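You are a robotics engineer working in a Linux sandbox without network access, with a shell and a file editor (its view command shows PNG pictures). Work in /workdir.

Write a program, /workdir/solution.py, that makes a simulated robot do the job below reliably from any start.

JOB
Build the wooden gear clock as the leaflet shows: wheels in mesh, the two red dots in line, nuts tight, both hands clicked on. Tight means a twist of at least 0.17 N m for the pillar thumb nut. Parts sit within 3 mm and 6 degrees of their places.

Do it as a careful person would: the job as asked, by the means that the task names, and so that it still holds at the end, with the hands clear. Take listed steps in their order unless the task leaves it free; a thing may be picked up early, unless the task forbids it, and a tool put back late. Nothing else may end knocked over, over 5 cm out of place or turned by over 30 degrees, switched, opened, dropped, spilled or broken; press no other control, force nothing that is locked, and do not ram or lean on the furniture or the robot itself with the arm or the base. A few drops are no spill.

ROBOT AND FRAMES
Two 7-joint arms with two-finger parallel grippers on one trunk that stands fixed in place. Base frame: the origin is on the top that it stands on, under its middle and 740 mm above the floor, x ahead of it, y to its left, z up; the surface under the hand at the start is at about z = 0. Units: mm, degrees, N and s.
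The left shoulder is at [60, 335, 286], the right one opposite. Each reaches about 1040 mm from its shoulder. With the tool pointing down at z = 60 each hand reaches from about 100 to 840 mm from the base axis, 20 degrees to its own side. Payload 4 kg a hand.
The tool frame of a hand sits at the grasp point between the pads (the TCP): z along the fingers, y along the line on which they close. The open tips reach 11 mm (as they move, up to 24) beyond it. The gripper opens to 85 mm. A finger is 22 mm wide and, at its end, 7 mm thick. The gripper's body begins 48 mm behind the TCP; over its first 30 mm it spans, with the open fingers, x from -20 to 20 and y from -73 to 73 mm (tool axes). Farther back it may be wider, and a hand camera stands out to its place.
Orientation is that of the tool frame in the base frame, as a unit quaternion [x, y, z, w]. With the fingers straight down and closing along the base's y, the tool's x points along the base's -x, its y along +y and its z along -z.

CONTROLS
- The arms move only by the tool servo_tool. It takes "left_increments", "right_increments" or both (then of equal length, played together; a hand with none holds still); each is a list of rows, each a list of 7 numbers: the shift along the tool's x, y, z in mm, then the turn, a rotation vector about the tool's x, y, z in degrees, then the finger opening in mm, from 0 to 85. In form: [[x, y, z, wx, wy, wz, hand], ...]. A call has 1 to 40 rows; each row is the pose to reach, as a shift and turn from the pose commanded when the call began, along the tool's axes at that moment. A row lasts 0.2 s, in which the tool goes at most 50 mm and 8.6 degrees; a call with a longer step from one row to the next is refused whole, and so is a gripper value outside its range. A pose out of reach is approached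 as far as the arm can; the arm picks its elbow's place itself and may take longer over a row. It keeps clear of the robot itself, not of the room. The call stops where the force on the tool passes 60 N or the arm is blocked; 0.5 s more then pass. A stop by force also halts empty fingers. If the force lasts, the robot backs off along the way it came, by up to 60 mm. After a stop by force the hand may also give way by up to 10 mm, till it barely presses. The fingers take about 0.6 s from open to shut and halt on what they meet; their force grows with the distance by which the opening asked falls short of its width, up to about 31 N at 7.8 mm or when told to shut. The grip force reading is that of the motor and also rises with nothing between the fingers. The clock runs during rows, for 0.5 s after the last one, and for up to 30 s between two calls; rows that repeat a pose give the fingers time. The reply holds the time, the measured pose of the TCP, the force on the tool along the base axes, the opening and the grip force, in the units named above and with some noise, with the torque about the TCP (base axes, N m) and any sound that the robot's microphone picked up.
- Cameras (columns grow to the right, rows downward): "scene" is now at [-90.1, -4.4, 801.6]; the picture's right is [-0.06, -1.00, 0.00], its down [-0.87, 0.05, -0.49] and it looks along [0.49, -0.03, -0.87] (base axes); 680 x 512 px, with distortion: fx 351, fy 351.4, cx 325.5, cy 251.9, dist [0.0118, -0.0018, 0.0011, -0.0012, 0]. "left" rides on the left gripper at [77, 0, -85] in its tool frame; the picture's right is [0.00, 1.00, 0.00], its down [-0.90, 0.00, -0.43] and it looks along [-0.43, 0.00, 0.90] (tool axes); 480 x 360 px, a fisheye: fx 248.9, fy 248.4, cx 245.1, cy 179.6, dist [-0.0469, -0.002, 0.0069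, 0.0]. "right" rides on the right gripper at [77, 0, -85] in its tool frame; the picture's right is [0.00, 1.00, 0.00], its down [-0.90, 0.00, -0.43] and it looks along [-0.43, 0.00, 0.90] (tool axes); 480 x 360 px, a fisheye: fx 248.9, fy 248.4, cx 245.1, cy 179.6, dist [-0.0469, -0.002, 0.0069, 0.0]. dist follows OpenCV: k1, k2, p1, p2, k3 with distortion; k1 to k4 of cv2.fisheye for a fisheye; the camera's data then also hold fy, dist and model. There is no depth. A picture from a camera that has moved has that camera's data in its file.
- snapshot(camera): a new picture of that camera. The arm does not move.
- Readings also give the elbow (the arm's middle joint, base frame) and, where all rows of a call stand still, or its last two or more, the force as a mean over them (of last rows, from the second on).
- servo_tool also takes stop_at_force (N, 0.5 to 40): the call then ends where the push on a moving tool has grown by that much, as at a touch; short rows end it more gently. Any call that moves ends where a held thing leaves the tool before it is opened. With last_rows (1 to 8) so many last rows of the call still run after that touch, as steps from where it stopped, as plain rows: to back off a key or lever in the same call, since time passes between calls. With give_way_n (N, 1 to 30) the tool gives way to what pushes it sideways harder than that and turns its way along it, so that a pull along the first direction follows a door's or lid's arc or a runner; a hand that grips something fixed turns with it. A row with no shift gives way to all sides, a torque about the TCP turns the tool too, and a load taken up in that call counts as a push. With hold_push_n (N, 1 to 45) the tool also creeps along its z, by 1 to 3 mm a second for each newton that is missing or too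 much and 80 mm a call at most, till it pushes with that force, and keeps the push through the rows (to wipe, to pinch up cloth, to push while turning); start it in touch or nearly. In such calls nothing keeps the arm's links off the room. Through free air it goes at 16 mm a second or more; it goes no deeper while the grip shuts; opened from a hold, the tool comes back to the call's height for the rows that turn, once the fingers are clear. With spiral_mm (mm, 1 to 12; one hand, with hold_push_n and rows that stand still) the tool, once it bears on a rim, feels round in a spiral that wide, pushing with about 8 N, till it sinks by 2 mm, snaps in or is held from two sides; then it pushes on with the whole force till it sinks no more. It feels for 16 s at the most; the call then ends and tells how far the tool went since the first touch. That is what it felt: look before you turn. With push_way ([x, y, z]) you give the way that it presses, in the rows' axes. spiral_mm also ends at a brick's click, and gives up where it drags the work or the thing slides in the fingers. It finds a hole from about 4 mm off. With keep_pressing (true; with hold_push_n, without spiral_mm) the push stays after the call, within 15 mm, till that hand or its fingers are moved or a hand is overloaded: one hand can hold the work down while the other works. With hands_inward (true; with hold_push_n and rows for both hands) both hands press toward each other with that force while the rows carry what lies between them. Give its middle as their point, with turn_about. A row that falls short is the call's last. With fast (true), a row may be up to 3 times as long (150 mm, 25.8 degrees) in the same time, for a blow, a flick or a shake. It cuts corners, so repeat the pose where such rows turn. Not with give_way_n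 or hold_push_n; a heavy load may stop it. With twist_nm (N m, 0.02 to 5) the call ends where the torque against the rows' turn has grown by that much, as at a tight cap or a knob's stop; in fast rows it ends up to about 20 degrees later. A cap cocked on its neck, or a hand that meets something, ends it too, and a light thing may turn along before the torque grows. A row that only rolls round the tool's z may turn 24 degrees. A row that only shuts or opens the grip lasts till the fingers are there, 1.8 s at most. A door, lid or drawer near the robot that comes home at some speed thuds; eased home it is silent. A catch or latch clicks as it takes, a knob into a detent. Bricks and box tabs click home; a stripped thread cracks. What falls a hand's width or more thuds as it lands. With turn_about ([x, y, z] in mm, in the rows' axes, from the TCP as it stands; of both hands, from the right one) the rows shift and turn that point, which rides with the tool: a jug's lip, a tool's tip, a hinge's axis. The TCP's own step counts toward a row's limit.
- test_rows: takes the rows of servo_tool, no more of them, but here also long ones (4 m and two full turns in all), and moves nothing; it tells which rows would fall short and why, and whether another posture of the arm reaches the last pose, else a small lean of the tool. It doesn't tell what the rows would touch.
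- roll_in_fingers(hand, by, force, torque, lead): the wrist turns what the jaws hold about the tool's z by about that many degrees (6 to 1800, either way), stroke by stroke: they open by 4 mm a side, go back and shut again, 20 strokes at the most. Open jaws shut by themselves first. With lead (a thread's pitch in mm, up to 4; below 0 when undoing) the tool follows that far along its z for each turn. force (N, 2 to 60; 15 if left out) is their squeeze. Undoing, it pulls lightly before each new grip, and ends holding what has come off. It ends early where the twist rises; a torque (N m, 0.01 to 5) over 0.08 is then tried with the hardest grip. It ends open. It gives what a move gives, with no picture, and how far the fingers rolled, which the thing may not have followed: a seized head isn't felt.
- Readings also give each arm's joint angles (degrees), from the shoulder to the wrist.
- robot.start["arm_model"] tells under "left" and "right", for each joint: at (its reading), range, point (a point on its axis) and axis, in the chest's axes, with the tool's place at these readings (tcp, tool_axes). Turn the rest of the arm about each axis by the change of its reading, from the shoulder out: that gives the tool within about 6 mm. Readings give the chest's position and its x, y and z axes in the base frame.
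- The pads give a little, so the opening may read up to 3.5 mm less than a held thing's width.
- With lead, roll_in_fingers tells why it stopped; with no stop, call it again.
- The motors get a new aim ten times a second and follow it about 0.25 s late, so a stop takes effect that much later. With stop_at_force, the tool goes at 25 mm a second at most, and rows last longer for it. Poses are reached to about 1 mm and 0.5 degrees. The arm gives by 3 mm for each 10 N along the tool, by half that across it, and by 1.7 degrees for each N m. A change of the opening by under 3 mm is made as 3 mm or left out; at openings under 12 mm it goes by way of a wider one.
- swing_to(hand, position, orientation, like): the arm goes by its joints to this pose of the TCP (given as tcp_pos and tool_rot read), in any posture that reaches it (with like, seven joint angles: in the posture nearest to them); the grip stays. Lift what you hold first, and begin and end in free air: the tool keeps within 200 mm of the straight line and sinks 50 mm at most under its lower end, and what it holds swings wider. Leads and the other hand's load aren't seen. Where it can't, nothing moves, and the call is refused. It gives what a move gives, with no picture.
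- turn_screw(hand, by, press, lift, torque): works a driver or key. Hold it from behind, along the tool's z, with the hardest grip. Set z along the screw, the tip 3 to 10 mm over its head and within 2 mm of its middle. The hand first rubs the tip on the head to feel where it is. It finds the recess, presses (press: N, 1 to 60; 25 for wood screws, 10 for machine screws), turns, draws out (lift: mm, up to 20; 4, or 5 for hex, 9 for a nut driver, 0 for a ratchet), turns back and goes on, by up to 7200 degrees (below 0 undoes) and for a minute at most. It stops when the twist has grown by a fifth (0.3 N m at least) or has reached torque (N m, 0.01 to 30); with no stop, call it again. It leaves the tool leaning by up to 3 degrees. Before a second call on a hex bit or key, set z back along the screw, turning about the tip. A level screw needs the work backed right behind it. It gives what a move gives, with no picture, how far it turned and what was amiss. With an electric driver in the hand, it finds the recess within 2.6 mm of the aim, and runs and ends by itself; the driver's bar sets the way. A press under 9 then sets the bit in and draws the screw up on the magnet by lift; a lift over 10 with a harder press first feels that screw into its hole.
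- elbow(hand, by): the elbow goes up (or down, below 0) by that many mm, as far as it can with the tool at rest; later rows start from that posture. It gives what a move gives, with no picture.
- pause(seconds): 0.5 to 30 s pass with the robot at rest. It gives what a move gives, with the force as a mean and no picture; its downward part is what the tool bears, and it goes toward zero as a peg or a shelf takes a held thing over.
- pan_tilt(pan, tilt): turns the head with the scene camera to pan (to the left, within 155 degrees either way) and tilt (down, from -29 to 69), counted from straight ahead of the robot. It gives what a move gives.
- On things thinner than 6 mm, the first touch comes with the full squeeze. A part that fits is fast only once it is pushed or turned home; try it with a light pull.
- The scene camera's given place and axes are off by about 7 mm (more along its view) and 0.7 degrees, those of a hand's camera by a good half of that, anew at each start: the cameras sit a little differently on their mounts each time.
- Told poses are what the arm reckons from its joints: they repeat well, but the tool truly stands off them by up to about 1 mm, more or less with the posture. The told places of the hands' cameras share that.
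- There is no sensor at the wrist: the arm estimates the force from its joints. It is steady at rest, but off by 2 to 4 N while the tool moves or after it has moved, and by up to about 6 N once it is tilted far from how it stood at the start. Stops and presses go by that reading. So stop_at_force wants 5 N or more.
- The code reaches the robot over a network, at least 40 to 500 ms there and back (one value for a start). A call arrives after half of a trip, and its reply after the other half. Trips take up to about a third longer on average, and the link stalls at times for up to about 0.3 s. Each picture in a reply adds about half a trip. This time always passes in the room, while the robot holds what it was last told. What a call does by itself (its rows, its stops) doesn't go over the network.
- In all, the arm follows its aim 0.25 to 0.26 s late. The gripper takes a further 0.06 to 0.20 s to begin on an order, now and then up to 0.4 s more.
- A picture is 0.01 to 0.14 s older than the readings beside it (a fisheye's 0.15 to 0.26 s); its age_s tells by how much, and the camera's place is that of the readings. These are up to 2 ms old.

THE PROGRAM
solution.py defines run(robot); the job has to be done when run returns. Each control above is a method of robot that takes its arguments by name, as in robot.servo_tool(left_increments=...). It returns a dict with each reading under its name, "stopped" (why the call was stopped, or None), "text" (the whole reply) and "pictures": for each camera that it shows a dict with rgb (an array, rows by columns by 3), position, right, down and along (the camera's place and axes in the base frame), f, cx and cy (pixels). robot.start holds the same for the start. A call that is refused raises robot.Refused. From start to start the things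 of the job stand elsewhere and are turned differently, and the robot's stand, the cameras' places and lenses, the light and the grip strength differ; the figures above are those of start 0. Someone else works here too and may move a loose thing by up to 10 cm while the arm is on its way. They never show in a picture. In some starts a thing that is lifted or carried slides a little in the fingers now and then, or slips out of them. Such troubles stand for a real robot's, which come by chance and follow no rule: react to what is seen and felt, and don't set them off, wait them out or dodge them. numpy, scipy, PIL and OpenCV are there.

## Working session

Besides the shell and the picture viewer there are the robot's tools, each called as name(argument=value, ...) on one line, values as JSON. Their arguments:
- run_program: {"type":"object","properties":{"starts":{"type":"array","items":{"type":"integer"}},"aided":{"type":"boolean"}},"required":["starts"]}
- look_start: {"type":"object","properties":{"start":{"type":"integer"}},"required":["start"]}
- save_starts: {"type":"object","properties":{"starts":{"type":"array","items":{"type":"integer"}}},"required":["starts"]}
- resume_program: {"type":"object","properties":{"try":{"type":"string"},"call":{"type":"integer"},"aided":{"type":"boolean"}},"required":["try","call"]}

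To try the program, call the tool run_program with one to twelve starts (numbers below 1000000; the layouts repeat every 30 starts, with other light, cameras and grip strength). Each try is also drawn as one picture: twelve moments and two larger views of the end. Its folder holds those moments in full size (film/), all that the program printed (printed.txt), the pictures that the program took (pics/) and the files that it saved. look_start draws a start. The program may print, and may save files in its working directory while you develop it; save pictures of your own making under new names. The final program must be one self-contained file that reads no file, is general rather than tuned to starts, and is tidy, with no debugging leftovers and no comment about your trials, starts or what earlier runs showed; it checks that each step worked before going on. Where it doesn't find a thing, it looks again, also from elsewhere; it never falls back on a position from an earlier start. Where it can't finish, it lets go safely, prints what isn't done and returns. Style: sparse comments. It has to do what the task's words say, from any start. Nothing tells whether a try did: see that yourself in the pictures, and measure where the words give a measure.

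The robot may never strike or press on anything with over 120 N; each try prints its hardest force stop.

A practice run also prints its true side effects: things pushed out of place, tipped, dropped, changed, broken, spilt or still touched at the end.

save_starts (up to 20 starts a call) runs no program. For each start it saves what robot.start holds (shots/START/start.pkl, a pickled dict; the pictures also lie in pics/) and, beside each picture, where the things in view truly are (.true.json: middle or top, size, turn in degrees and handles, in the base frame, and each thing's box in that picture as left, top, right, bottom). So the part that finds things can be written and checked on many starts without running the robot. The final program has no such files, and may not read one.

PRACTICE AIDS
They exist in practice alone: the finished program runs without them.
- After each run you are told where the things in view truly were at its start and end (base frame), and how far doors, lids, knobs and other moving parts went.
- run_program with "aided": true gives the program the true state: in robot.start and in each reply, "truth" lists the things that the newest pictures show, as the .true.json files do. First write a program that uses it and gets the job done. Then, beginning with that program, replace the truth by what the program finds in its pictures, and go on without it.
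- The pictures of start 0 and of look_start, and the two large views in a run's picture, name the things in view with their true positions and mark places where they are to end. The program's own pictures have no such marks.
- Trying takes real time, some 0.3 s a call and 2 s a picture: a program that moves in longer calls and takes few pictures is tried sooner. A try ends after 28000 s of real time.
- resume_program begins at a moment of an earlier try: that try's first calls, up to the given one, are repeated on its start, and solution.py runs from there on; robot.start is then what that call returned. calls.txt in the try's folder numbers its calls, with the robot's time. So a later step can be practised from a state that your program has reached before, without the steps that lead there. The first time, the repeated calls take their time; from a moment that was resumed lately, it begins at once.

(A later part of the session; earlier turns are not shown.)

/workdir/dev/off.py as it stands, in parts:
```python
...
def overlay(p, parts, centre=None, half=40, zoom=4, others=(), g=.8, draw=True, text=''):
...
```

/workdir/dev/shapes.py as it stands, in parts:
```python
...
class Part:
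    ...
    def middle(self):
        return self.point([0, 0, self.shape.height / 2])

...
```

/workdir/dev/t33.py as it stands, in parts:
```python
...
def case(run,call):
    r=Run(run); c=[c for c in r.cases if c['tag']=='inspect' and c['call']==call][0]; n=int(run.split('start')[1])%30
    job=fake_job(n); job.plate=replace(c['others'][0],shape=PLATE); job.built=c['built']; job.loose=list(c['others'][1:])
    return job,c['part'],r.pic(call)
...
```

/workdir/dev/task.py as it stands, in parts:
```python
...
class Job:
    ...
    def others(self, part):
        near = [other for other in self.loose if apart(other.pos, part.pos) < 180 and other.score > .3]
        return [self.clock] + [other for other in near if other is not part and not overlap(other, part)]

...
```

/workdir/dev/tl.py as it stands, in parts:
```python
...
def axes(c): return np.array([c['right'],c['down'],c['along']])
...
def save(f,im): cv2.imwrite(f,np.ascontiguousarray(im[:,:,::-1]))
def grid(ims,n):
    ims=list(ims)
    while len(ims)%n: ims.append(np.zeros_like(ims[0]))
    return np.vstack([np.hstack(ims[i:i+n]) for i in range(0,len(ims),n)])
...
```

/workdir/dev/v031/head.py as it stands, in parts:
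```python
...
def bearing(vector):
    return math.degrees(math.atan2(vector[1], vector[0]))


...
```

```bash
cd /workdir/dev; cat shapes.py dbg.py t33.py off.py
```

```text
# ---------------------------------------------------------------- the parts

def circle(radius, z, centre=(0., 0.)):
    """Points on an edge, each with the stretch of edge that it stands for."""
    n = int(np.clip(radius * 4, 16, 160))
    angles = np.arange(n) * 360 / n
    return np.hstack([heading(angles) * radius + [*centre, z], heading(angles + 90) * 2 * np.pi * radius / n])


def segment(a, b):
    a, b = np.array(a, float), np.array(b, float)
    n = max(2, round(np.linalg.norm(b - a) / 1.5))
    return np.hstack([a + np.outer((np.arange(n) + .5) / n, b - a), np.tile((b - a) / n, (n, 1))])


@dataclass(frozen=True)
class Drum:
    radius: float
    low: float
    high: float
    bore: float = 0.
    centre: tuple = (0., 0.)
    smooth: bool = True


@dataclass(eq=False)
class Shape:
    """A part as drums about upright axes, with its foot at z = 0 and any pointer or dot along x."""
    name: str
    drums: list
    rims: list          # (radius, z) of the round edges about its axis
    marks: list = ()    # the edges that show how it is turned
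    period: float = 0.  # the turn after which the marks repeat
    skin: list = ()     # (material, radius, z) of bands on its surface
    floors: tuple = ()  # heights at which it may rest
    grip: tuple = ()    # the width between the pads and the lowest that the finger tips may go
    tint: tuple = ()    # for a part that may lie on its side: weights of log red, green and blue that make it stand out
    dot: tuple = ()     # the middle of its red dot

    def __post_init__(self):
        self.edges = np.vstack([circle(*rim) for rim in self.rims] + list(self.marks))
        self.radius = max(d.radius for d in self.drums)
        self.height = max(d.high for d in self.drums)
        self.lying_tilt = 90 if len(self.drums) == 1 else 101


@dataclass(eq=False)
class Part:
    shape: Shape
    pos: np.ndarray
    axes: np.ndarray
    score: float = 0.
    oriented: bool = False  # where both ends look alike: whether it is known which is the top

    @property
    def spin(self):
        return bearing(self.axes[:, 0])

    @property
    def tilt(self):
        return math.degrees(math.acos(np.clip(self.axes[2, 2], -1, 1)))

    @property
    def stands(self):
        return self.tilt < (40 if self.shape.tint else 70)

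    @property
    def middle(self):
        return self.point([0, 0, self.shape.height / 2])

    @property
    def bottom(self):
        lean = math.sin(math.radians(self.tilt))
        return min(self.point(UP * z)[2] - d.radius * lean for d in self.shape.drums for z in (d.low, d.high))

    def point(self, local):
        return self.pos + np.asarray(local, float) @ self.axes.T

    def moved(self, shift, twist=(0, 0, 0)):
        """Shifted, and turned about its middle."""
        spin = turn(twist)
        return replace(self, pos=self.middle + shift + spin @ (self.pos - self.middle), axes=spin @ self.axes)

    def upended(self):
        return self.moved(0, self.axes[:, 0] * 180)

    def swung(self, pivot, angle):
        """Turned about the upright line through `pivot`."""
        spin = turn(UP * angle)
        return replace(self, pos=pivot + spin @ (self.pos - pivot), axes=spin @ self.axes)

    def within(self, pos, axes):
        """The part as seen from the frame at `pos` with these axes."""
        return replace(self, pos=(self.pos - pos) @ axes, axes=axes.T @ self.axes)

    def carried(self, pos, axes):
        """The reverse of `within`."""
        return replace(self, pos=pos + axes @ self.pos, axes=axes @ self.axes)

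    def distance(self, points):
        """How far the points are from the part's drums; below 0 inside."""
        local = (np.atleast_2d(points) - self.pos) @ self.axes
        gaps = []
        for drum in self.shape.drums:
            radial = np.hypot(*(local[:, :2] - drum.centre).T)
            across = np.maximum(radial - drum.radius, drum.bore - radial if drum.bore else -np.inf)
            gaps.append(np.maximum(across, np.maximum(drum.low - local[:, 2], local[:, 2] - drum.high)))
        return np.min(gaps, axis=0)

    def holds(self, point):
        return self.distance(point)[0] < 1

    def hides(self, points, eye):
        points, eye = (points - self.pos) @ self.axes, (eye - self.pos) @ self.axes
        way = eye - points
        way[:, 2] += 1e-9
        hidden = np.zeros(len(points), bool)
        for drum in self.shape.drums:
            ends = np.sort((np.array([drum.low + .1, drum.high - .1]) - points[:, 2:]) / way[:, 2:], axis=1).clip(0, 1)
            off = points[:, :2] - drum.centre
            closest = np.clip(-(off * way[:, :2]).sum(1) / ((way[:, :2] ** 2).sum(1) + 1e-9), *ends.T)
            radii = np.linalg.norm(off[:, None] + np.c_[ends, closest][..., None] * way[:, None, :2], axis=2)
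            hidden |= (ends[:, 1] > ends[:, 0]) & (radii.min(1) < drum.radius - .1) & (radii.max(1) > drum.bore + .1)
        return hidden

    def outline(self, eye):
        """The edges and the flanks of the drums as seen from `eye`."""
        pieces, local = [self.shape.edges], (eye - self.pos) @ self.axes
        for drum in self.shape.drums:
            away = apart(local, drum.centre)
            if drum.smooth and drum.high - drum.low > 4 and away > drum.radius * 1.2:
                for side in (-1, 1):
                    angle = bearing(local[:2] - drum.centre) + side * math.degrees(math.acos(drum.radius / away))
                    flank = heading(angle)[:2] * drum.radius + drum.centre
                    pieces.append(segment([*flank, drum.low], [*flank, drum.high]))
        edges = np.vstack(pieces)
        return self.point(edges[:, :3]), edges[:, 3:] @ self.axes.T


def upright(shape, pos, spin=0.):
    return Part(shape, np.array(pos, float), turn([0, 0, spin]))


def core(part):
    return replace(part, shape=replace(part.shape, marks=())) if part.shape.marks else part


def spokes(count, inner, outer, width, z, end_width=None):
    """Both sides of evenly spread teeth, spokes or pointers."""
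    ends = np.array([[inner, width / 2, z], [outer, (end_width or width) / 2, z]])
    return [segment(*(ends * [1, side, 1]) @ turn([0, 0, k * 360 / count]).T)
            for k in range(count) for side in (-1, 1)]


# Ranges of log(red / green), log(green / blue) and log brightness against the picture's median.
BRASS = (-.15, .3), (.34, 2), (-2, 2)
COPPER = (.25, .7), (.05, .45), (-2, 1)
MAPLE = (-.1, .13), (.07, .32), (-.4, 2)
WALNUT = (.08, .5), (0, .3), (-2, 1)
BLACK = (-.08, .08), (-.1, .13), (-3, -.1)
YELLOW, RED = (.2, .8, -1), (1, -.9, -.1)

PLATE_TOP, RING_TOP = 31., 61.
DOT = heading(0.) * 66
HOLE = heading(135.) * 60
STUDS = [heading(angle) * 92.5 for angle in (-45., 75., -165.)]

PLATE = Shape('back plate',
              [Drum(112, 15, 31, smooth=False), Drum(9, 31, 32.5), Drum(4.65, 32.5, 67)]
              + [Drum(3, 31, 69, centre=tuple(stud[:2])) for stud in STUDS],
              [(112, 31), (9, 32.5), (4.65, 32.5), (4.65, 67)],
              marks=[circle(5, 31, DOT[:2]), circle(5, 31, HOLE[:2])]
              + [circle(*rim, stud[:2]) for stud in STUDS for rim in ((3, 31), (2.6, 69.3))],
              period=360, skin=[(WALNUT, 72, 31.1), (WALNUT, 109, 31.1)], floors=(0,), dot=(DOT[0], 0, 31.1))
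CANNON = Shape('cannon pinion', [Drum(17.5, 0, 8.5, smooth=False), Drum(7.7, 8.5, 45), Drum(7, 45, 52)],
               [(4.4, 52), (7, 52)], marks=spokes(10, 12, 16, 3.8, 8.5), period=36,
               skin=[(COPPER, 10, 8.6), (COPPER, 7.8, 22), (COPPER, 7.8, 38)],
               floors=(0, 12, 18, 31), grip=(15.4, 24), tint=RED)
PIN = Shape('arbor pin', [Drum(4.65, .4, 8), Drum(9, 8, 9.8), Drum(4.65, 9.8, 35.4)],
            [(4.6, 35.4), (9, 9.6), (4.65, 9.8), (4.6, .4)],
            skin=[(BRASS, 4.7, 17), (BRASS, 4.7, 29), (BRASS, 6.5, 9.9)],
            floors=(0, 13, 31), grip=(9.3, 13), tint=YELLOW)
MINUTE_WHEEL = Shape('minute wheel', [Drum(47.5, 0, 8.2, smooth=False), Drum(15, 8.2, 20.2, smooth=False)],
                     [(32.8, 8.3), (4.9, 20.3)], marks=spokes(30, 42.5, 46, 4.4, 8.3) + spokes(5, 19, 31, 9, 8.3),
                     period=72, skin=[(MAPLE, 37, 8.3), (COPPER, 7.5, 20.3)], floors=(0, 12, 20, 31), grip=(29, 10))
PINION = Shape('minute pinion', MINUTE_WHEEL.drums, [], marks=spokes(8, 9.5, 13, 3.6, 20.3), period=45)
HOUR_WHEEL = Shape('hour wheel', [Drum(50.5, 0, 8.2, smooth=False), Drum(12.35, 8.2, 29), Drum(11.25, 29, 35)],
                   [(35.8, 8.3), (18.3, 8.3), (12.35, 8.6), (12.2, 29), (11.25, 35), (8.15, 35)],
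                   marks=spokes(32, 45.5, 49, 4.4, 8.3) + spokes(4, 20, 34, 9, 8.3), period=90,
                   skin=[(MAPLE, 40, 8.3)], floors=(0, 12, 20, 31), grip=(24, 12))
PILLAR = Shape('ring pillar', [Drum(8.6, 0, 24)], [(8.6, 24), (3.4, 24), (8.6, 0), (3.4, 0)],
               skin=[(COPPER, 6, 24), (COPPER, 6, 0), (COPPER, 8.7, 12)],
               floors=(0, 13.5, 31), grip=(17.2, 7), tint=RED)
RING = Shape('chapter ring', [Drum(104.9, 0, 6, bore=79.8, smooth=False)], [(104.9, 6), (79.8, 6)],
             marks=[circle(7, 6, (92.5, 0))] + [circle(3.5, 6, s[:2]) for s in STUDS], period=360,
             skin=[(MAPLE, 84, 6)], floors=(0, 12, 20), grip=(25.1, -4), dot=(92.5, 0, 6.1))
NUT = Shape('thumb nut', [Drum(10.8, 0, 11)], [(10.85, 11), (3, 11), (10.75, 0), (3, 0)],
            skin=[(BRASS, 7, 11), (BRASS, 7, 0), (BRASS, 10.9, 5.5)],
            floors=(0, 13.5, 31, 61), grip=(21.2, 2), tint=YELLOW)
SHORT_HAND = Shape('short hand', [Drum(15.5, 0, 6)], [(15.5, 6), (11, 6), (15.5, .3)],
                   marks=spokes(1, 16, 58, 10, 6, end_width=2), period=360,
                   skin=[(BLACK, 13.2, 6)], floors=(0, 12, 20, 31, 50, 61), grip=(31, .7))
LONG_HAND = Shape('long hand', [Drum(11.5, 0, 6)], [(11.4, 6), (6.9, 6), (11.5, .3)],
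                  marks=spokes(1, 12, 85, 8, 6, end_width=2), period=360,
                  skin=[(BLACK, 9.2, 6)], floors=(0, 12, 20, 31, 50, 61), grip=(22.5, .7))
POINTERS = SHORT_HAND, LONG_HAND
PAD_EDGES = [([11, 49.45, -22], [11, 49.45, 4]), ([11, 44.27, -23], [11, 44.27, 4]),
             ([11, 45, -26.65], [11, 49, -26.65]), ([11, 44, 7.45], [11, 48, 7.45]),
             ([-8, 42.6, 10.43], [6, 42.6, 10.43]), ([-11, 42.83, -15], [-11, 42.83, 6])]
PADS = Shape('open finger pads', [Drum(0, 0, 0)], [],
             [segment(*np.multiply(ends, [1, side, 1])) for ends in PAD_EDGES for side in (1, -1)])


def joined(parts):
    """The plate with the parts that sit on it, given in its frame, as one shape."""
    drums, marks = list(PLATE.drums), list(PLATE.marks)
    for part in parts:
        x, y, z = part.pos
        drums += [replace(d, low=d.low + z, high=d.high + z, centre=(x, y)) for d in part.shape.drums]
        edges = (part if part.shape is RING else core(part)).shape.edges
        marks.append(np.hstack([part.point(edges[:, :3]), edges[:, 3:] @ part.axes.T]))
    return replace(PLATE, drums=drums, marks=marks)


def around(shape, centre):
    """The shape with only those edges that lie near the upright line through `centre`."""
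    near = np.hypot(*(shape.edges[:, :2] - centre[:2]).T) < 12.4
    drums = [replace(d, smooth=d.smooth and d.radius < 12.4 and apart(d.centre, centre) < 1) for d in shape.drums]
    return replace(shape, drums=drums, rims=[], marks=[shape.edges[near]])


def either_way_up(part):
    """The part, and the same upended where it lies on its side with no telling which end is the top."""
    return [part, part.upended()] if part.shape in (PILLAR, NUT) and not (part.oriented or part.stands) else [part]


# ---- development only
import base64, pickle, time, traceback
DBG = dict(call=CALL0, t=0., truth=[], n=0, t0=time.time())
NAMES = {'back plate': 'walnut back plate', 'arbor pin': 'brass arbor pin', 'thumb nut': 'pillar thumb nut',
         'short hand': 'short black pointer', 'long hand': 'long black pointer'}


def fmt(x):
    if isinstance(x, (float, np.floating)):
        return '%.2f' % x if abs(x) < 10 else '%.1f' % x
    if isinstance(x, (np.ndarray, list, tuple)):
        return '[' + ' '.join(fmt(v) for v in x) + ']'
    return str(x)


def log(*a):
    with open('log.txt', 'a') as f:
        f.write('%d %.0fs ' % (DBG['call'], DBG['t']) + ' '.join(fmt(x) for x in a) + '\n')


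def err(part):
    name = NAMES.get(part.shape.name, part.shape.name)
    T = [t for t in DBG['truth'] if t['name'] == name]
    if not T:
        return ''
    mid = part.point([0, 0, 35]) if 'plate' in name else part.point([{'short hand': 17, 'long hand': 33}.get(part.shape.name, 0), 0, part.shape.height / 2])
    t = min(T, key=lambda t: np.linalg.norm(mid - t['centre']))
    return 'ERR' + fmt((mid - t['centre']).round(1)) + ' T%d' % t['tilt'] + (' S%.1f' % wrap(part.spin - t['yaw'] - 90, part.shape.period) if part.shape.period else '')


def nut_truth(robot, hand):
    if not DBG['truth']:
        return ''
    robot and robot.snapshot(camera=hand.side)
    return [(t['centre'], t['yaw']) for t in DBG['truth'] if ('nut' in t['name'] and apart(t['centre'], hand.pos) < 30) or 'plate' in t['name']]


def tag_picture(p):
    p.call = DBG['call']
    DBG.setdefault('pics', {})[p.call] = dict(side=p.hand.side, tool=p.tool, truth=DBG['truth'])


def packed(p):
    return p and (p.shape.name, p.pos, p.axes, p.score)


def show(tag, p, parts, others=(), centre=None, prior=None):
    DBG.setdefault('cases', []).append(dict(tag=tag, call=p.call, mount=p.hand.mount.copy(), part=packed(parts[0]), prior=packed(prior), others=[packed(o) for o in others], built=[packed(b) for b in DBG['job'].built]))
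    with open('cases.pkl', 'wb') as f:
        pickle.dump((DBG['pics'], DBG['cases']), f)
    c = p.project(parts[0].middle if centre is None else centre)
    r = 14 if centre is not None else max(14, parts[0].shape.radius, parts[0].shape.height / 2)
    half = float(np.clip(1.6 * r * p.pixels_per_mm(parts[0].middle), 35, 200))
    zoom = 160 / half
    M = np.array([[zoom, 0, zoom * (half - c[0])], [0, zoom, zoom * (half - c[1])]], float)
    im = cv2.warpAffine((255 * (p.rgb / 255) ** .8).astype(np.uint8), M, (320, 320), flags=cv2.INTER_CUBIC)
    for q in parts:
        for u, v in p.project(p.trace(q, others)[0]) @ M[:, :2].T + M[:, 2]:
            if 0 <= u < 319 and 0 <= v < 319:
                im[int(v):int(v) + 2, int(u):int(u) + 2] = (0, 255, 255)
    im = np.ascontiguousarray(im[::-1, ::-1, ::-1])
    DBG['n'] += 1
    cv2.putText(im, '%d %s %.2f' % (DBG['call'], tag, parts[0].score), (4, 14), 0, .5, (0, 255, 255))
    DBG.setdefault('ims', []).append((DBG['call'], tag, cv2.imencode('.jpg', im)[1].tobytes()))
    with open('shown.pkl', 'wb') as f:
        pickle.dump(DBG['ims'], f)


CHANCE = {'cannon pinion': .25, 'arbor pin': .3, 'minute wheel': .35, 'hour wheel': .35, 'ring pillar': .15, 'chapter ring': .35, 'thumb nut': .22, 'short hand': .7, 'long hand': .7}


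def maybe_drop(kw):
    import random
    job = DBG['job']
    hand, step = job.hand, len(SEATS) - len(job.todo)
    key = hand.side + '_increments'
    if not hand.held or key not in kw or len(kw) > 1:
        return False
    if step not in DBG.setdefault('drops', {}):
        r = random.Random('%s %d %d' % (DBG['seed'], step, DROPS))
        DBG['drops'][step] = [r.choice([0, 1, 1, 1, 1, 1, 1, 2, 3, 4]) if r.random() < CHANCE[hand.held.shape.name] else -1, r.random()]
    plan = DBG['drops'][step]
    plan[0] -= 1
    if plan[0] != -1:
        return False
    rows = kw[key][:1 + int(plan[1] * len(kw[key]))]
    kw[key] = rows + [rows[-1][:6] + [min(85., hand.gap + 8)]] * 4
    log('   DROP', hand.held.shape.name, len(rows), hand.aim[0] + hand.aim[1] @ rows[-1][:3])
    return True


class Spy:
    def __init__(self, robot):
        self.robot, self.start, self.Refused = robot, robot.start, robot.Refused
        DBG['truth'] = robot.start.get('truth', [])
        DBG['seed'] = SEED or int(np.asarray(robot.start['pictures']['scene']['rgb'])[::16, ::16].sum())
        log('seed', DBG['seed'])

    def __getattr__(self, name):
        def call(**kw):
            DBG['call'] += 1
            try:
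                dropped = name == 'servo_tool' and DROPS and maybe_drop(kw)
                o = getattr(self.robot, name)(**kw)
                if dropped:
                    o = dict(o, stopped='the held thing left the tool')
            except self.Refused as e:
                log('REFUSED', name, e)
                raise
            DBG['t'] = o.get('time', DBG['t'])
            if name == 'servo_tool':
                DBG['tq'] = {s: o[s + '_wrist_torque'][2] for s in ('left', 'right')}
            if name == 'snapshot':
                DBG['truth'] = o.get('truth', [])
            if name == 'test_rows':
                if 'fall short' in o['text']:
                    log('   ~', o['text'][o['text'].rfind('(row'):][:70].replace('\n', ' '))
            else:
                extra = [l for l in o['text'].splitlines() if l.startswith('heard') or 'short' in l[:60] or (l.startswith('stopped') and 'stop_at_force' not in kw)]
                if extra:
                    log('   !', name, ' | '.join(extra)[:260])
            return o
        return call


SHAPES = {s.name: s for s in (PLATE, CANNON, PIN, PINION, MINUTE_WHEEL, HOUR_WHEEL, PILLAR, RING, NUT, SHORT_HAND, LONG_HAND)}


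def checkpoint(job):
    pack = lambda p: (p.shape.name, p.pos.tolist(), p.axes.tolist(), float(p.score))
    state = dict(plate=pack(job.plate), levels={k: float(v) for k, v in job.levels.items()}, done=len(SEATS) - len(job.todo), built=[pack(p) for p in job.built],
                 loose=[pack(p) for p in job.loose], mounts=[h.mount.tolist() for h in job.hands], parked=[h.parked for h in job.hands], hand=job.hands.index(job.hand))
    with open('states.txt', 'a') as f:
        f.write('%d %r\n' % (DBG['call'], state))
    log('== step', state['done'], job.todo[0].shape.name, 'real %.0f' % (time.time() - DBG['t0']))
    if state['done'] >= STOP_AT:
        raise Trouble('dev stop')


def restore(job):
    DBG['job'] = job
    if not STATE:
        return False
    unpack = lambda p: Part(SHAPES[p[0]], np.array(p[1]), np.array(p[2]), p[3])
    job.plate, job.levels, job.todo = unpack(STATE['plate']), STATE['levels'], SEATS[STATE['done']:]
    job.built, job.loose = [unpack(p) for p in STATE['built']], [unpack(p) for p in STATE['loose']]
    for h, m, k in zip(job.hands, STATE['mounts'], STATE['parked']):
        h.mount, h.parked = np.array(m), k
    job.hand = job.hands[STATE.get('hand', int(STATE['parked'][0]))]
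    return True
from t26 import *
def case(run,call):
    r=Run(run); c=[c for c in r.cases if c['tag']=='inspect' and c['call']==call][0]; n=int(run.split('start')[1])%30
    job=fake_job(n); job.plate=replace(c['others'][0],shape=PLATE); job.built=c['built']; job.loose=list(c['others'][1:])
    return job,c['part'],r.pic(call)
if __name__=='__main__':
    job,part,p=case('031_start55',124)
    print(part.middle,part.axes[:,2],job.plate.pos,job.plate.spin)
    print('turnings',[(t.pos.round(),round(bearing(t.axes[:,2]))) for t in job.turnings(CANNON)])
    for h in job.hands:
        for cost,pose in grips_on(part):
            pose.yaw=h.turned_for(pose.pos,pose.yaw)
            if round(pose.pitch)%15==0:
                held=in_grip(part,pose.pos,pose.axes)
                print(h.side,round(pose.yaw),round(pose.pitch),'reach',h.reaches(pose.pos,pose.yaw,pose.pitch,pose.roll),'room %.1f'%job.room(pose,job.others(part)),[any(job.placings(h,held,t)) for t in job.rests(CANNON)])
# offline helpers on top of the solution's modules
import glob, json, os, pickle, types, sys
os.environ.setdefault('OMP_NUM_THREADS','1')
for _m in ('head','shapes','vision','motion','grips','task'): exec(compile(open(f'/workdir/dev/{_m}.py').read(),_m,'exec'))
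STATE,CALL0,STOP_AT,MAX_TRIES,DROPS,SEED=None,0,99,6,0,0
exec(open('/workdir/dev/dbg.py').read())
def tag_picture(p): pass
def show(*a,**k): pass
def say(*a): print(' '.join(fmt(x) for x in a))
def log(*a):
    if os.environ.get('V'): say(*a)
from tl import load, save, grid, gam
class FH:
    def __init__(s, side): s.side = side; s.mount = np.zeros(6)
CT = np.array([[0, 1, 0], [-.9026, 0, -.4305], [-.4305, 0, .9026]]).T
def pic(f, hand, gap=85.):
    d = load(f); u,_,vt=np.linalg.svd(np.array([d['right'],d['down'],d['along']]).T); A = u@vt @ CT.T
    hand.pos, hand.axes, hand.gap = d['position'] - A @ CAMERA_PLACE, A, gap
    p = Picture(d, hand); p.name = f.split('/')[-1][:-4]; return p
def rundir(run): return sorted(glob.glob(f'/workdir/runs/{run}*'))[0]
def pics(run, hand, a=1, b=9999, gap=85.):
    fs=sorted(glob.glob(f'{rundir(run)}/pics/*_{hand.side}.png'), key=lambda f: int(f.split('/')[-1].split('_')[0]))
    return [pic(f, hand, gap) for f in fs if a<=int(f.split('/')[-1].split('_')[0])<=b]
def unpack(p): return p and Part(SHAPES[p[0]],np.array(p[1]),np.array(p[2]),p[3])
class Run:
    def __init__(s,run):
        s.dir=rundir(run); s.name=os.path.basename(s.dir); s.meta,s.cases=pickle.load(open(s.dir+'/cases.pkl','rb'))
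        for c in s.cases:
            c['part'],c['prior']=unpack(c['part']),unpack(c['prior']); c['built']=[unpack(b) for b in c['built']]; c['others']=[unpack(o) for o in c['others']]
            c['others']=[replace(o,shape=joined(c['built'])) if o.shape is PLATE else o for o in c['others']]
        fs=sorted(glob.glob(s.dir+'/pics/*.png'),key=lambda f:int(f.split('/')[-1].split('_')[0])); ks=sorted(s.meta); s.files={}
        J=[(f,np.array(json.load(open(f[:-4]+'.json'))['position'])) for f in fs]; i=0
        for k in ks:
            m=s.meta[k]; e=m['tool'][0]+m['tool'][1]@CAMERA_PLACE
            d=[np.linalg.norm(j[1]-e) for j in J[i:i+14]]
            n=next((n for n,x in enumerate(d) if x<4),int(np.argmin(d)))
            if d[n]>4: print('loose match',k,d[n])
            s.files[k]=J[i+n][0]; i+=n+1
        s.mounts={s.meta[c['call']]['side']:c['mount'] for c in s.cases}
    def pic(s,call):
        m=s.meta[call]; h=FH(m['side']); h.mount=s.mounts.get(h.side,np.zeros(6)).copy(); h.pos,h.axes,h.gap=m['tool']
        p=Picture(load(s.files[call]),h); p.call=call; DBG['truth']=m['truth']; return p
def overlay(p, parts, centre=None, half=40, zoom=4, others=(), g=.8, draw=True, text=''):
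    c = p.project(parts[0].middle if centre is None else centre) if half else np.array([240, 180])
    hx, hy = (half, half) if half else (240, 180)
    M = np.array([[zoom, 0, zoom * (hx - c[0])], [0, zoom, zoom * (hy - c[1])]], float)
    im = cv2.warpAffine(gam(p.rgb, g), M, (int(2 * hx * zoom), int(2 * hy * zoom)), flags=cv2.INTER_CUBIC)
    for q in parts if draw else []:
        pts = p.trace(q, [o for o in list(parts) + list(others) if o is not q])[0]
        for u, v in p.project(pts) @ M[:, :2].T + M[:, 2]:
            if 0 <= v < im.shape[0] - 1 and 0 <= u < im.shape[1] - 1: im[int(round(v)), int(round(u))] = (0, 255, 255)
            if zoom >= 3: cv2.circle(im, (int(round(u)), int(round(v))), 1, (0, 255, 255), -1)
    im=np.ascontiguousarray(im[::-1, ::-1]); cv2.putText(im,text,(4,14),0,.5,(255,255,0)); return im
def fake_job(start=0):
    st=pickle.load(open(f'/workdir/shots/{start}/start.pkl','rb')); st.setdefault('stopped',None); st.setdefault('text','')
    job=Job(types.SimpleNamespace(start=st))
    for h in job.hands:
        h.pos,h.axes=np.array([330.,h.sign*470,360]),tool_axes(h.sign*90); h.aim=h.pos,h.axes; h.joints=[h.sign*25,5,0,95,0,80,115]
    return job
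np.set_printoptions(precision=2, suppress=True, linewidth=170)
```

```bash
cd /workdir/dev; cat vision.py
```

```text
# ---------------------------------------------------------------- seeing

SURE, PLAIN = .4, .52
GRID = 1.5
TCP_IN_VIEW = np.array([0., 33.2, 109.2])
GROUND = np.stack(np.meshgrid(np.arange(40, 640, GRID), np.arange(-640, 640, GRID), 0), -1)[:, :, 0].astype(np.float32)


def gripper_boxes(gap):
    """The fingers and what lies behind them, as (low, high) corners in the tool frame."""
    tip, half = tip_reach(gap), gap / 2
    finger = [([-11, half, tip - 38], [11, half + 7.2, tip]),
              ([-8, half + 2, tip - 38], [8, half + 11, tip - 7]),
              ([-14, half + 2, tip - 58], [14, half + 16, tip - 35]),
              ([-14, half + 2, tip - 58], [14, half + 31, tip - 42]),
              ([-20, 0, -110], [20, max(52, half + 31), min(-48, tip - 55)])]
    boxes = np.array(finger, float)
    return np.vstack([boxes, np.sort(boxes * [1, -1, 1], axis=1), [[[-38, -43, -160], [38, 43, -72]]]])


def sample(image, uv):
    shape = uv.shape[:-1]
    uv = uv.astype(np.float32).reshape(-1, shape[-1], 2)
    values = cv2.remap(image, uv, None, cv2.INTER_LINEAR, borderMode=cv2.BORDER_REPLICATE)
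    return values.reshape(*shape, *image.shape[2:])


def grain(rgb, blur):
    """Per pixel, how clearly an edge runs there, as the cosine and sine of twice its normal's angle."""
    tone = np.log(cv2.GaussianBlur(rgb, (0, 0), blur) + 25)
    tone += 1.5 * (tone - tone.mean(2, keepdims=True))
    dv, du = np.gradient(tone, axis=(0, 1))
    uu, vv, uv = (du * du).sum(2), (dv * dv).sum(2), (du * dv).sum(2)
    scale = .7 * (uu + vv) + .6 * cv2.GaussianBlur(uu + vv, (0, 0), 1.5 * blur + 1) + (.045 / (blur + .7)) ** 2
    return np.dstack([(uu - vv) / scale, 2 * uv / scale]).astype(np.float32)


class Picture:
    """A picture from a hand's fisheye camera."""

    def __init__(self, data, hand):
        self.rgb = np.asarray(data['rgb'], np.float32)
        self.focal = np.array([data['f'], data['fy']], float)
        self.centre = np.array([data['cx'], data['cy']], float)
        self.bend = [*data['dist'][::-1], 1]
        axes = Rotation.from_matrix(np.array([data['right'], data['down'], data['along']]).T).as_matrix()
        self.told = hand.pos - axes @ TCP_IN_VIEW, axes
        self.hand = hand
        self.tool = hand.pos, hand.axes, hand.gap
        self.fields = {}
        tag_picture(self)  #DBG

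    @cached_property
    def grey(self):
        """The log colour of a mid grey, with the cast taken from the grey finger pads."""
        gap = self.tool[2]
        pads = self.pads().point([[11, side * (gap / 2 + 4.4), tip_reach(gap) - back]
                                  for side in (1, -1) for back in range(12, 33, 4)])
        cast = np.median(np.log(sample(self.rgb, self.project(pads)) + 10), axis=0)
        return cast - cast.mean() + np.median(np.log(self.rgb[20:200:4, 60:420:4] + 10).mean(2))

    def camera(self, mount=None):
        """The camera's place and axes, corrected by how it really sits on the hand."""
        mount = self.hand.mount if mount is None else mount
        place, axes = self.told
        return place + axes @ mount[:3], axes @ turn(mount[3:])

    @property
    def eye(self):
        return self.camera()[0]

    def project(self, points, mount=None):
        place, axes = self.camera(mount)
        local = (points - place) @ axes
        flat = local[..., :2]
        radius = np.sqrt((flat ** 2).sum(-1)) + 1e-9
        angle = np.arctan2(radius, local[..., 2])
        return flat * (angle * np.polyval(self.bend, angle ** 2) / radius)[..., None] * self.focal + self.centre

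    def shows(self, points, others=()):
        (pos, axes, gap), eye = self.tool, self.eye
        local = ((points - pos) @ axes)[:, None, None]
        boxes = gripper_boxes(gap) + [[-1, -.3, -1], [1, .3, 1]]
        ends = (boxes - local) / ((eye - pos) @ axes - local + 1e-9)
        seen = self.covers(self.project(points))
        seen &= ~(np.maximum(ends.min(2).max(2), 0) < np.minimum(ends.max(2).min(2), 1)).any(1)
        for other in others:
            seen &= ~other.hides(points, eye)
        return seen

    @cached_property
    def matt(self):
        """The picture with its brightness evened out, so that highlights on brass make no edges."""
        rgb = self.rgb + 15
        return rgb * (110 / rgb.mean(2, keepdims=True)) ** .75 - 15

    def colours(self, shape):
        return self.matt if shape.tint == YELLOW else self.rgb

    def grain(self, shape, blur):
        blur = min((.8, 1.4, 2.4, 4.), key=lambda b: abs(math.log(b / blur)))
        key = blur, shape.tint == YELLOW
        if key not in self.fields:
            self.fields[key] = grain(self.colours(shape), blur)
        return self.fields[key]

    def plan(self, z):
        """The work area at height z as seen from straight above, and where the picture covers it."""
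        uv = self.project(GROUND + np.float32(z * UP))
        return sample(self.rgb, uv), self.covers(uv)

    def covers(self, uv):
        inside = ((uv > 5) & (uv < np.array(self.rgb.shape[1::-1]) - 6)).all(-1)
        return inside & (np.linalg.norm(uv - self.centre, axis=-1) < 240)

    def trace(self, part, others=()):
        """The part's visible edge points, with their normals and lengths in the picture."""
        points, along = part.outline(self.eye)
        seen = self.shows(points, [part, *others]) | (part.shape is PADS)
        points, along = points[seen], along[seen]
        step = self.project(points + along / 2) - self.project(points - along / 2)
        return points, unit(step)[:, ::-1] * [1, -1], np.linalg.norm(step, axis=1)

    def pads(self):
        return Part(PADS, *self.tool[:2])

    def pixels_per_mm(self, point):
        return self.focal[0] / np.linalg.norm(point - self.eye)

    def nearest_edges(self, shape, points, normals, reach):
        """Where the picture has an edge beside each point, and how much to trust it."""
        offsets = np.arange(-reach - 2, reach + 2.01, .5)
        line = self.project(points)[:, None] + offsets[:, None] * normals[:, None]
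        beside = normals[:, None, ::-1] * [.8, -.8]
        profile = sum(sample(self.colours(shape), line + side * beside) for side in (-1, 0, 1)) / 3
        slope = 2 * np.linalg.norm(gaussian_filter1d(profile, 1.3, axis=1, order=1), axis=2)[:, 3:-3]
        offsets, before, here, after = offsets[4:-4], slope[:, :-2], slope[:, 1:-1], slope[:, 2:]
        merit = np.where((here >= before) & (here > after), np.sqrt(here) * np.exp(-(offsets / reach) ** 2), 0)
        best = np.arange(len(points)), merit.argmax(1)
        offset = offsets[best[1]] + .25 * (before - after)[best] / np.minimum((before + after - 2 * here)[best], -1e-6)
        trust = np.where(merit[best] > 0, here[best] ** 2 / (here[best] ** 2 + 25), 0)
        return self.project(points) + np.clip(offset, -reach, reach)[:, None] * normals, trust


def match(part, pictures, shifts=np.zeros((1, 3)), blur=.5, others=()):
    """How well the part's edges fit the pictures at each of the shifts; near 0 for no likeness."""
    total, length = np.zeros(len(shifts)), 0.
    for picture in pictures:
        points, normals, lengths = picture.trace(part, others)
        if len(points) < 8:
            continue
        field = picture.grain(part.shape, blur * picture.pixels_per_mm(part.middle))
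        doubled = np.c_[normals[:, 0] ** 2 - normals[:, 1] ** 2, 2 * normals[:, 0] * normals[:, 1]]
        total += (sample(field, picture.project(points + shifts[:, None])) * doubled).sum(2) @ lengths
        length += lengths.sum()
    return total / (length + 25)


def marks_match(part, pictures):
    """How well the marks alone fit, as a round rim may belong to another thing."""
    bare = replace(part.shape, rims=[], drums=[replace(drum, smooth=False) for drum in part.shape.drums])
    return match(replace(part, shape=bare), pictures)[0]


def lattice(reach, step, ways=np.eye(3)[:2]):
    ticks = np.arange(-(reach // step), reach // step + 1) * step
    return np.stack(np.meshgrid(*[ticks] * len(ways)), -1).reshape(-1, len(ways)) @ ways


def slide(part, pictures, reach, step, others=(), ways=np.eye(3)[:2]):
    """The part shifted to where it fits best."""
    shifts = lattice(reach, step, ways)
    scores = match(part, pictures, shifts, step * .6, others)
    return replace(part.moved(shifts[scores.argmax()]), score=scores.max())


def refine(part, pictures, slack, others=(), frame=np.eye(3), reaches=(3, 2, 1.5), mount_slack=0.):
    """Fits the part to the edges. `slack` is how far it may be off: three shifts and three turns in `frame`.

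    With `mount_slack`, the camera's seat on the hand is fitted as well.
    """
    hand = pictures[0].hand
    slack = np.r_[slack, np.zeros(6) + mount_slack]
    free, state = np.flatnonzero(slack), np.zeros(12)
    mount = hand.mount

    def placed(x):
        return part.moved(frame @ x[:3], frame @ x[3:6])

    def misses(x):
        now = placed(x)
        return np.concatenate([((picture.project((pads or now).point(local), mount + x[6:]) - found) * normals).sum(1)
                               for picture, pads, local, normals, found, _ in pairs])

    for reach in reaches:
        pairs = []
        for picture in pictures:
            for pads in [None, picture.pads()] if slack[6:].any() else [None]:
                now = pads or placed(state)
                points, normals, lengths = picture.trace(now, others)
                if len(points) >= 8:
                    found, trust = picture.nearest_edges(now.shape, points, normals, 1.5 if pads else reach)
                    pairs.append((picture, pads, (points - now.pos) @ now.axes, normals, found, trust * lengths.clip(0, 3)))
        if not pairs:
            return replace(part, score=0.)
        trust, miss = np.concatenate([pair[-1] for pair in pairs]), misses(state)
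        slopes = np.array([misses(state + .01 * np.eye(12)[i]) - miss for i in free]).T * 100
        step = np.zeros(len(free))
        for spread in reach * np.array([.6, .4, .3, .25, .25]):
            weighted = slopes.T * trust / (1 + ((miss + slopes @ step) / spread) ** 2)
            step = -np.linalg.solve(weighted @ slopes + np.diag(slack[free] ** -2.),
                                    weighted @ miss + state[free] / slack[free] ** 2)
        state[free] += step
        hand.mount = mount + state[6:]
    part = placed(state)
    return replace(part, score=match(part, pictures, others=others)[0])


MOUNT_SLACK = (4, 4, 4, .6, .6, .6)


def seat_camera(picture):
    """Finds how the camera sits on the hand from where it sees the open fingers."""
    hand, axes = picture.hand, picture.told[1]
    pads = picture.pads()
    for reach, step in ((16, 2), (2, .5)):
        pads = slide(pads, [picture], reach, step, ways=axes.T)
    hand.mount = hand.mount - np.r_[(pads.pos - picture.pads().pos) @ axes, 0, 0, 0]
    return refine(picture.pads(), [picture], np.zeros(6), reaches=(2.5, 2, 1.5, 1.5), mount_slack=MOUNT_SLACK).score


def peaks(field, least, count):
    top = (field >= cv2.dilate(field, np.ones((9, 9)))) & (field > least)
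    return GROUND[top][np.argsort(-field[top])[:count]].astype(float)


def round_faces(shape, pictures, floor):
    """Places where the first of the shape's rims, and those level with it, may be."""
    z = shape.rims[0][1]
    reach = round(shape.rims[0][0] / GRID) + 3
    u, v = np.meshgrid(*[np.arange(-reach, reach + 1) * GRID] * 2)
    band = sum(np.exp(-((np.hypot(u, v) - r) / 1.2) ** 2) for r, level in shape.rims if level == z)
    twice = 2 * np.arctan2(v, u)
    total = weight = 0
    for picture in pictures:
        rgb, covered = picture.plan(floor + z)
        field = grain(rgb, .7) * covered[..., None]
        total = total + sum(cv2.filter2D(field[..., i], -1, band * wave(twice) / band.sum())
                            for i, wave in enumerate((np.cos, np.sin)))
        weight = weight + covered
    return [upright(shape, at_height(p, floor)) for p in peaks(np.float32(total / np.sqrt(weight + .5)), .2, 6)]


def tinted_spots(shape, picture):
    rgb, covered = picture.plan(20)
    tone = cv2.GaussianBlur(np.log(rgb + 25) @ np.float32(shape.tint), (0, 0), 1.5)
    standout = cv2.morphologyEx(tone, cv2.MORPH_TOPHAT, np.ones((21, 21)))
    return peaks(cv2.GaussianBlur(standout, (0, 0), 3) * covered, .12, 5) + 20 * UP


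def material_share(part, picture, others=(), shifts=np.zeros((1, 3))):
    """How much of the part's visible surface has the colour that it should, at each of the shifts."""
    shares = []
    for material, radius, z in part.shape.skin:
        points = part.point(heading(np.arange(0., 360, 15)) * radius + UP * z)
        points = points[picture.shows(points, [part, *others])]
        if len(points) > 3:
            red, green, blue = (np.log(sample(picture.rgb, picture.project(points + shifts[:, None])) + 10) - picture.grey).T
            traits = np.array([red - green, green - blue, (red + green + blue) / 3]).T
            low, high = np.array(material).T
            shares.append(np.exp(-(((traits - traits.clip(low, high)) / [.05, .06, .2]) ** 2).sum(2)).mean(1))
    return (2 * np.mean(shares, axis=0) + np.min(shares, axis=0)) / 3 if shares else np.zeros(len(shifts))


def rated(part, pictures, others=(), blur=.5):
    share = max(material_share(part, picture, others)[0] for picture in pictures) if part.shape.skin else 1.
    score = match(part, pictures, blur=blur, others=others)[0] * (.35 + .65 * min(1., share / .7))
    return replace(part, score=min(score, marks_match(part, pictures) + .1) if part.shape in POINTERS else score)


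def nearest_views(pictures, point, count=3):
    showing = [picture for picture in pictures if picture.shows(point[None])[0]] or pictures
    return sorted(showing, key=lambda picture: np.linalg.norm(picture.eye - point))[:count]


def facing(part, pictures):
    """The pictures, first those that see the part's top most squarely."""
    return sorted(pictures, key=lambda picture: unit(part.middle - picture.eye) @ part.axes[:, 2])


def best_first(parts):
    return sorted(parts, key=lambda part: -part.score)


def spun(part, pictures, others=(), reach=180.):
    """The part spun about its axis to where its marks fit, and its dot looks red."""
    def merit(turned):
        reds = [0.]
        for picture in pictures if part.shape.dot else ():
            dot = turned.point([part.shape.dot])
            if picture.shows(dot, [turned, *others])[0]:
                reds.append((np.log(sample(picture.rgb, picture.project(dot))[0] + 10) - picture.grey) @ RED)
        return match(turned, pictures[:2], blur=.8, others=others)[0] + .25 * max(reds)

    reach = min(reach, part.shape.period // 4 * 2 + 2)
    return max((part.moved(0, part.axes[:, 2] * angle) for angle in np.arange(-reach, reach, 2.)), key=merit)


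def settle(part, pictures, others=(), slack=(3, 3, 4, 2, 2, 2), reach=4):
    """The part fitted to the pictures from a guess that is a few millimetres off and turned anyhow."""
    slack = np.array(slack, float)
    fitted = refine(slide(core(part), pictures, reach, 1, others), pictures, slack, others)
    if part.shape.marks:
        fitted = refine(spun(replace(fitted, shape=part.shape), pictures, others), pictures, slack, others)
    return rated(fitted, pictures, others)


def settle_leaning(part, pictures, others=()):
    return rated(refine(part, pictures, (3, 3, 4, 12, 12, 5), others, reaches=(4, 3, 2, 1.5)), pictures, others)


def level_or_leaning(guess, pictures, others=()):
    """The part standing near the guess: level, unless a lean fits clearly better."""
    level = upright(guess.shape, guess.middle - UP * guess.shape.height / 2, guess.spin)
    level = replace(slide(core(level), pictures, 10.5, 1.5, others, np.eye(3)), shape=guess.shape)
    level = settle(level, pictures, others, (3, 3, 4, 0, 0, 2), reach=2)
    tilted = settle_leaning(level, pictures, others)
    return tilted if tilted.tilt > 3 and tilted.score > level.score + .04 else level


def distinct(parts):
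    """The best of each group of parts that claim the same place, best first."""
    kept = []
    for part in best_first(parts):
        if all(apart(part.middle, other.middle) > 14 for other in kept):
            kept.append(part)
    return kept


def standing(shape, pictures, others=()):
    plain = replace(shape, marks=())
    guesses = [guess for floor in shape.floors for guess in round_faces(plain, pictures, floor)]
    guesses = distinct(settle(guess, nearest_views(pictures, guess.middle), others) for guess in guesses)
    return [settle(replace(guess, shape=shape), nearest_views(pictures, guess.middle), others) for guess in guesses[:5]]


def lying(shape, pictures, spot, eye, others=()):
    """The best fit of the shape on its side, somewhere on the ray from `eye` through `spot`."""
    radius, guesses = (shape.radius + shape.drums[-1].radius) / 2, []
    plain = replace(shape, marks=())
    for floor in shape.floors:
        middle = eye + (spot - eye) * (eye[2] - floor - radius) / (eye[2] - spot[2])
        views = nearest_views(pictures, middle)
        for angle in range(0, 180 if shape.lying_tilt == 90 else 360, 20):
            axes = turn([0, 0, angle]) @ turn([0, shape.lying_tilt, 0])
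            guesses.append((slide(Part(plain, middle - axes[:, 2] * shape.height / 2, axes), views, 9, 1.5, others), views))
    fits = []
    for rank, (guess, views) in enumerate(sorted(guesses, key=lambda guess: -guess[0].score)[:6]):
        for dip in (0, 24, -24) if rank < 3 else (0,):
            fit = guess.moved(0, unit(np.cross(UP, guess.axes[:, 2])) * dip)
            fit = slide(fit, views, 6, 1.5, others, np.eye(3)) if dip else fit
            fits.append(rated(refine(fit, views, (4, 4, 6, 25, 25, 25), others, reaches=(5, 4, 3, 2, 1.5)), views, others))
    return replace(max(fits, key=lambda fit: fit.score), shape=shape)


def leaning(shape, pictures, spot, reach, others=()):
    """The best fit of a flat part that is propped up on something within `reach` of the spot."""
    plain, shifts, step = replace(shape, marks=()), lattice(reach, 2.5), 6 if shape is RING else 15
    every = math.ceil(len(plain.edges) / 70)
    sparse = replace(plain, rims=[], marks=[plain.edges[::every] * [1, 1, 1, every, every, every]])
    lifts = [lift for lift in np.arange(-4, 5) * 700 / shape.radius if abs(lift) < reach and 0 < spot[2] + lift < 100]
    twists = [heading(way) * tilt for tilt in range(0, 5 * step, step)
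              for way in np.linspace(0, 360, 1 + 4 * tilt // step, endpoint=False)]
    sightings = []
    for picture, lift, twist in product(pictures, lifts or [0], twists):
        guess = upright(sparse, spot + UP * (lift - shape.height / 2)).moved(0, twist)
        if unit(picture.eye - spot) @ guess.axes[:, 2] > .5:
            scores = match(guess, [picture], shifts, 1.5) * (.3 + material_share(guess, picture, shifts=shifts))
            for _ in range(2):
                shift = shifts[scores.argmax()]
                sightings.append((replace(guess.moved(shift), shape=plain, score=scores.max()), picture.eye))
                scores[np.linalg.norm(shifts - shift, axis=1) < 8] = -1
    guesses = [rated(slide(guess, pictures, 40, 2, ways=unit(guess.middle - eye)[None]), pictures, blur=1.2)
               for guess, eye in sorted(sightings, key=lambda sighting: -sighting[0].score)[:200]]
    kept = []
    for guess in best_first(guesses):
        if all(np.linalg.norm(guess.middle - p.middle) > 6 or guess.axes[:, 2] @ p.axes[:, 2] < .95 for p in kept):
            kept.append(guess)
    fits = best_first(settle_leaning(guess, pictures) for guess in kept[:20])
    for count in (8, 2):
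        fits = best_first(settle_leaning(spun(replace(fit, shape=shape), facing(fit, pictures)), pictures, others)
                          for fit in fits[:count])
    return fits[0] if fits else upright(shape, spot)


def fallen(shape, pictures, others=()):
    """Fits of the shape on its side, wherever its colour stands out and no known part explains that."""
    found, explained = [], [other.middle for other in others]
    for picture in pictures if shape.tint else ():
        for spot in tinted_spots(shape, picture):
            if all(np.linalg.norm(np.cross(unit(spot - picture.eye), p - picture.eye)) > 14 for p in explained):
                found.append(lying(shape, pictures, spot, picture.eye, others))
                explained += [found[-1].middle] if found[-1].score > SURE else []
    return distinct(found)
```

```bash
cd /workdir/dev; cat > t38.py <<'E'
from t33 import *
ims=[]
for run,call in (('031_start55',124),('031_start68',532),('031_start68',561),('031_start77',505),('031_start77',534)):
    job,part,p=case(run,call)
    say(run,p.hand.side,part.shape.name,part.middle,'axis',bearing(part.axes[:,2]),part.tilt,part.score,err(part),'plate',job.plate.pos,[(o.shape.name,o.middle.round()) for o in job.others(part)[1:]])
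    ims.append(overlay(p,[part],half=90,zoom=2,text=run+' %d'%call))
save('/workdir/v/a.png',grid(ims,3))
E
python3 t38.py 2>&1 | cut -c1-400; sed -n 1,30p tl.py | cut -c1-160
```

```text
031_start55 right cannon pinion [174.6 -20.1 44.5] axis 173.0 104.7 0.77 ERR[0.60 -0.10 1.50] T103 S6.0 plate [216.5 -90.1 0.09] [[arbor pin [227.0 146.0 30.0]]]
031_start68 right ring pillar [231.9 -188.9 9.01] axis 150.3 90.9 0.68 ERR[-0.10 0.10 1.00] T90 plate [238.4 -50.2 0.13] [[chapter ring [353.0 -324.0 23.0]] [thumb nut [198.0 -345.0 20.0]] [long hand [322.0 -349.0 23.0]] [short hand [322.0 -296.0 22.0]]]
031_start68 left ring pillar [232.1 -188.8 8.82] axis 148.6 91.1 0.67 ERR[0.10 0.20 0.80] T90 plate [238.4 -50.2 0.18] [[chapter ring [353.0 -324.0 23.0]] [thumb nut [198.0 -345.0 20.0]] [long hand [322.0 -349.0 23.0]] [short hand [322.0 -296.0 22.0]]]
031_start77 left arbor pin [267.6 228.5 13.5] axis -46.6 131.4 0.54 ERR[-0.40 -0.50 -0.50] T128 plate [287.2 86.4 -0.21] [[minute wheel [283.0 393.0 29.0]]]
031_start77 right arbor pin [266.9 229.1 14.9] axis -48.6 130.5 0.53 ERR[-0.10 0.10 0.90] T128 plate [287.2 86.4 0.06] [[minute wheel [283.0 393.0 29.0]]]
import json, glob, pickle, numpy as np, cv2
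def load(f):
    d=json.load(open(f[:-4]+'.json'))
    for k in ('position','right','down','along','dist'): d[k]=np.array(d[k],float)
    d['rgb']=cv2.imread(f)[:,:,::-1].copy()
    return d
def axes(c): return np.array([c['right'],c['down'],c['along']])
def proj(c,P):
    q=(np.asarray(P,float)-c['position'])@axes(c).T
    x,y,z=q[...,0],q[...,1],q[...,2]
    k=c['dist']
    if c['model']=='fisheye':
        r=np.hypot(x,y)+1e-9; t=np.arctan2(r,z); t2=t*t
        s=t*(1+t2*(k[0]+t2*(k[1]+t2*(k[2]+t2*k[3]))))/r
        u,v=x*s,y*s
    else:
        x,y=x/z,y/z; r2=x*x+y*y; s=1+r2*(k[0]+r2*(k[1]+r2*k[4]))
        u=x*s+2*k[2]*x*y+k[3]*(r2+2*x*x); v=y*s+k[2]*(r2+2*y*y)+2*k[3]*x*y
    return np.stack([c['f']*u+c['cx'],c['fy']*v+c['cy']],-1)
def ray(c,uv):
    K=np.array([[c['f'],0,c['cx']],[0,c['fy'],c['cy']],[0,0,1]])
    p=np.array(uv,float).reshape(-1,1,2)
    n=(cv2.fisheye.undistortPoints(p,K,c['dist']) if c['model']=='fisheye' else cv2.undistortPoints(p,K,c['dist'])).reshape(-1,2)
    d=np.c_[n,np.ones(len(n))]@axes(c)
    return d/np.linalg.norm(d,axis=1,keepdims=True)
def tri(obs):
    A=np.zeros((3,3));b=np.zeros(3)
    for c,uv in obs:
        d=ray(c,uv)[0];M=np.eye(3)-np.outer(d,d);A+=M;b+=M@c['position']
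    return np.linalg.solve(A,b)
```

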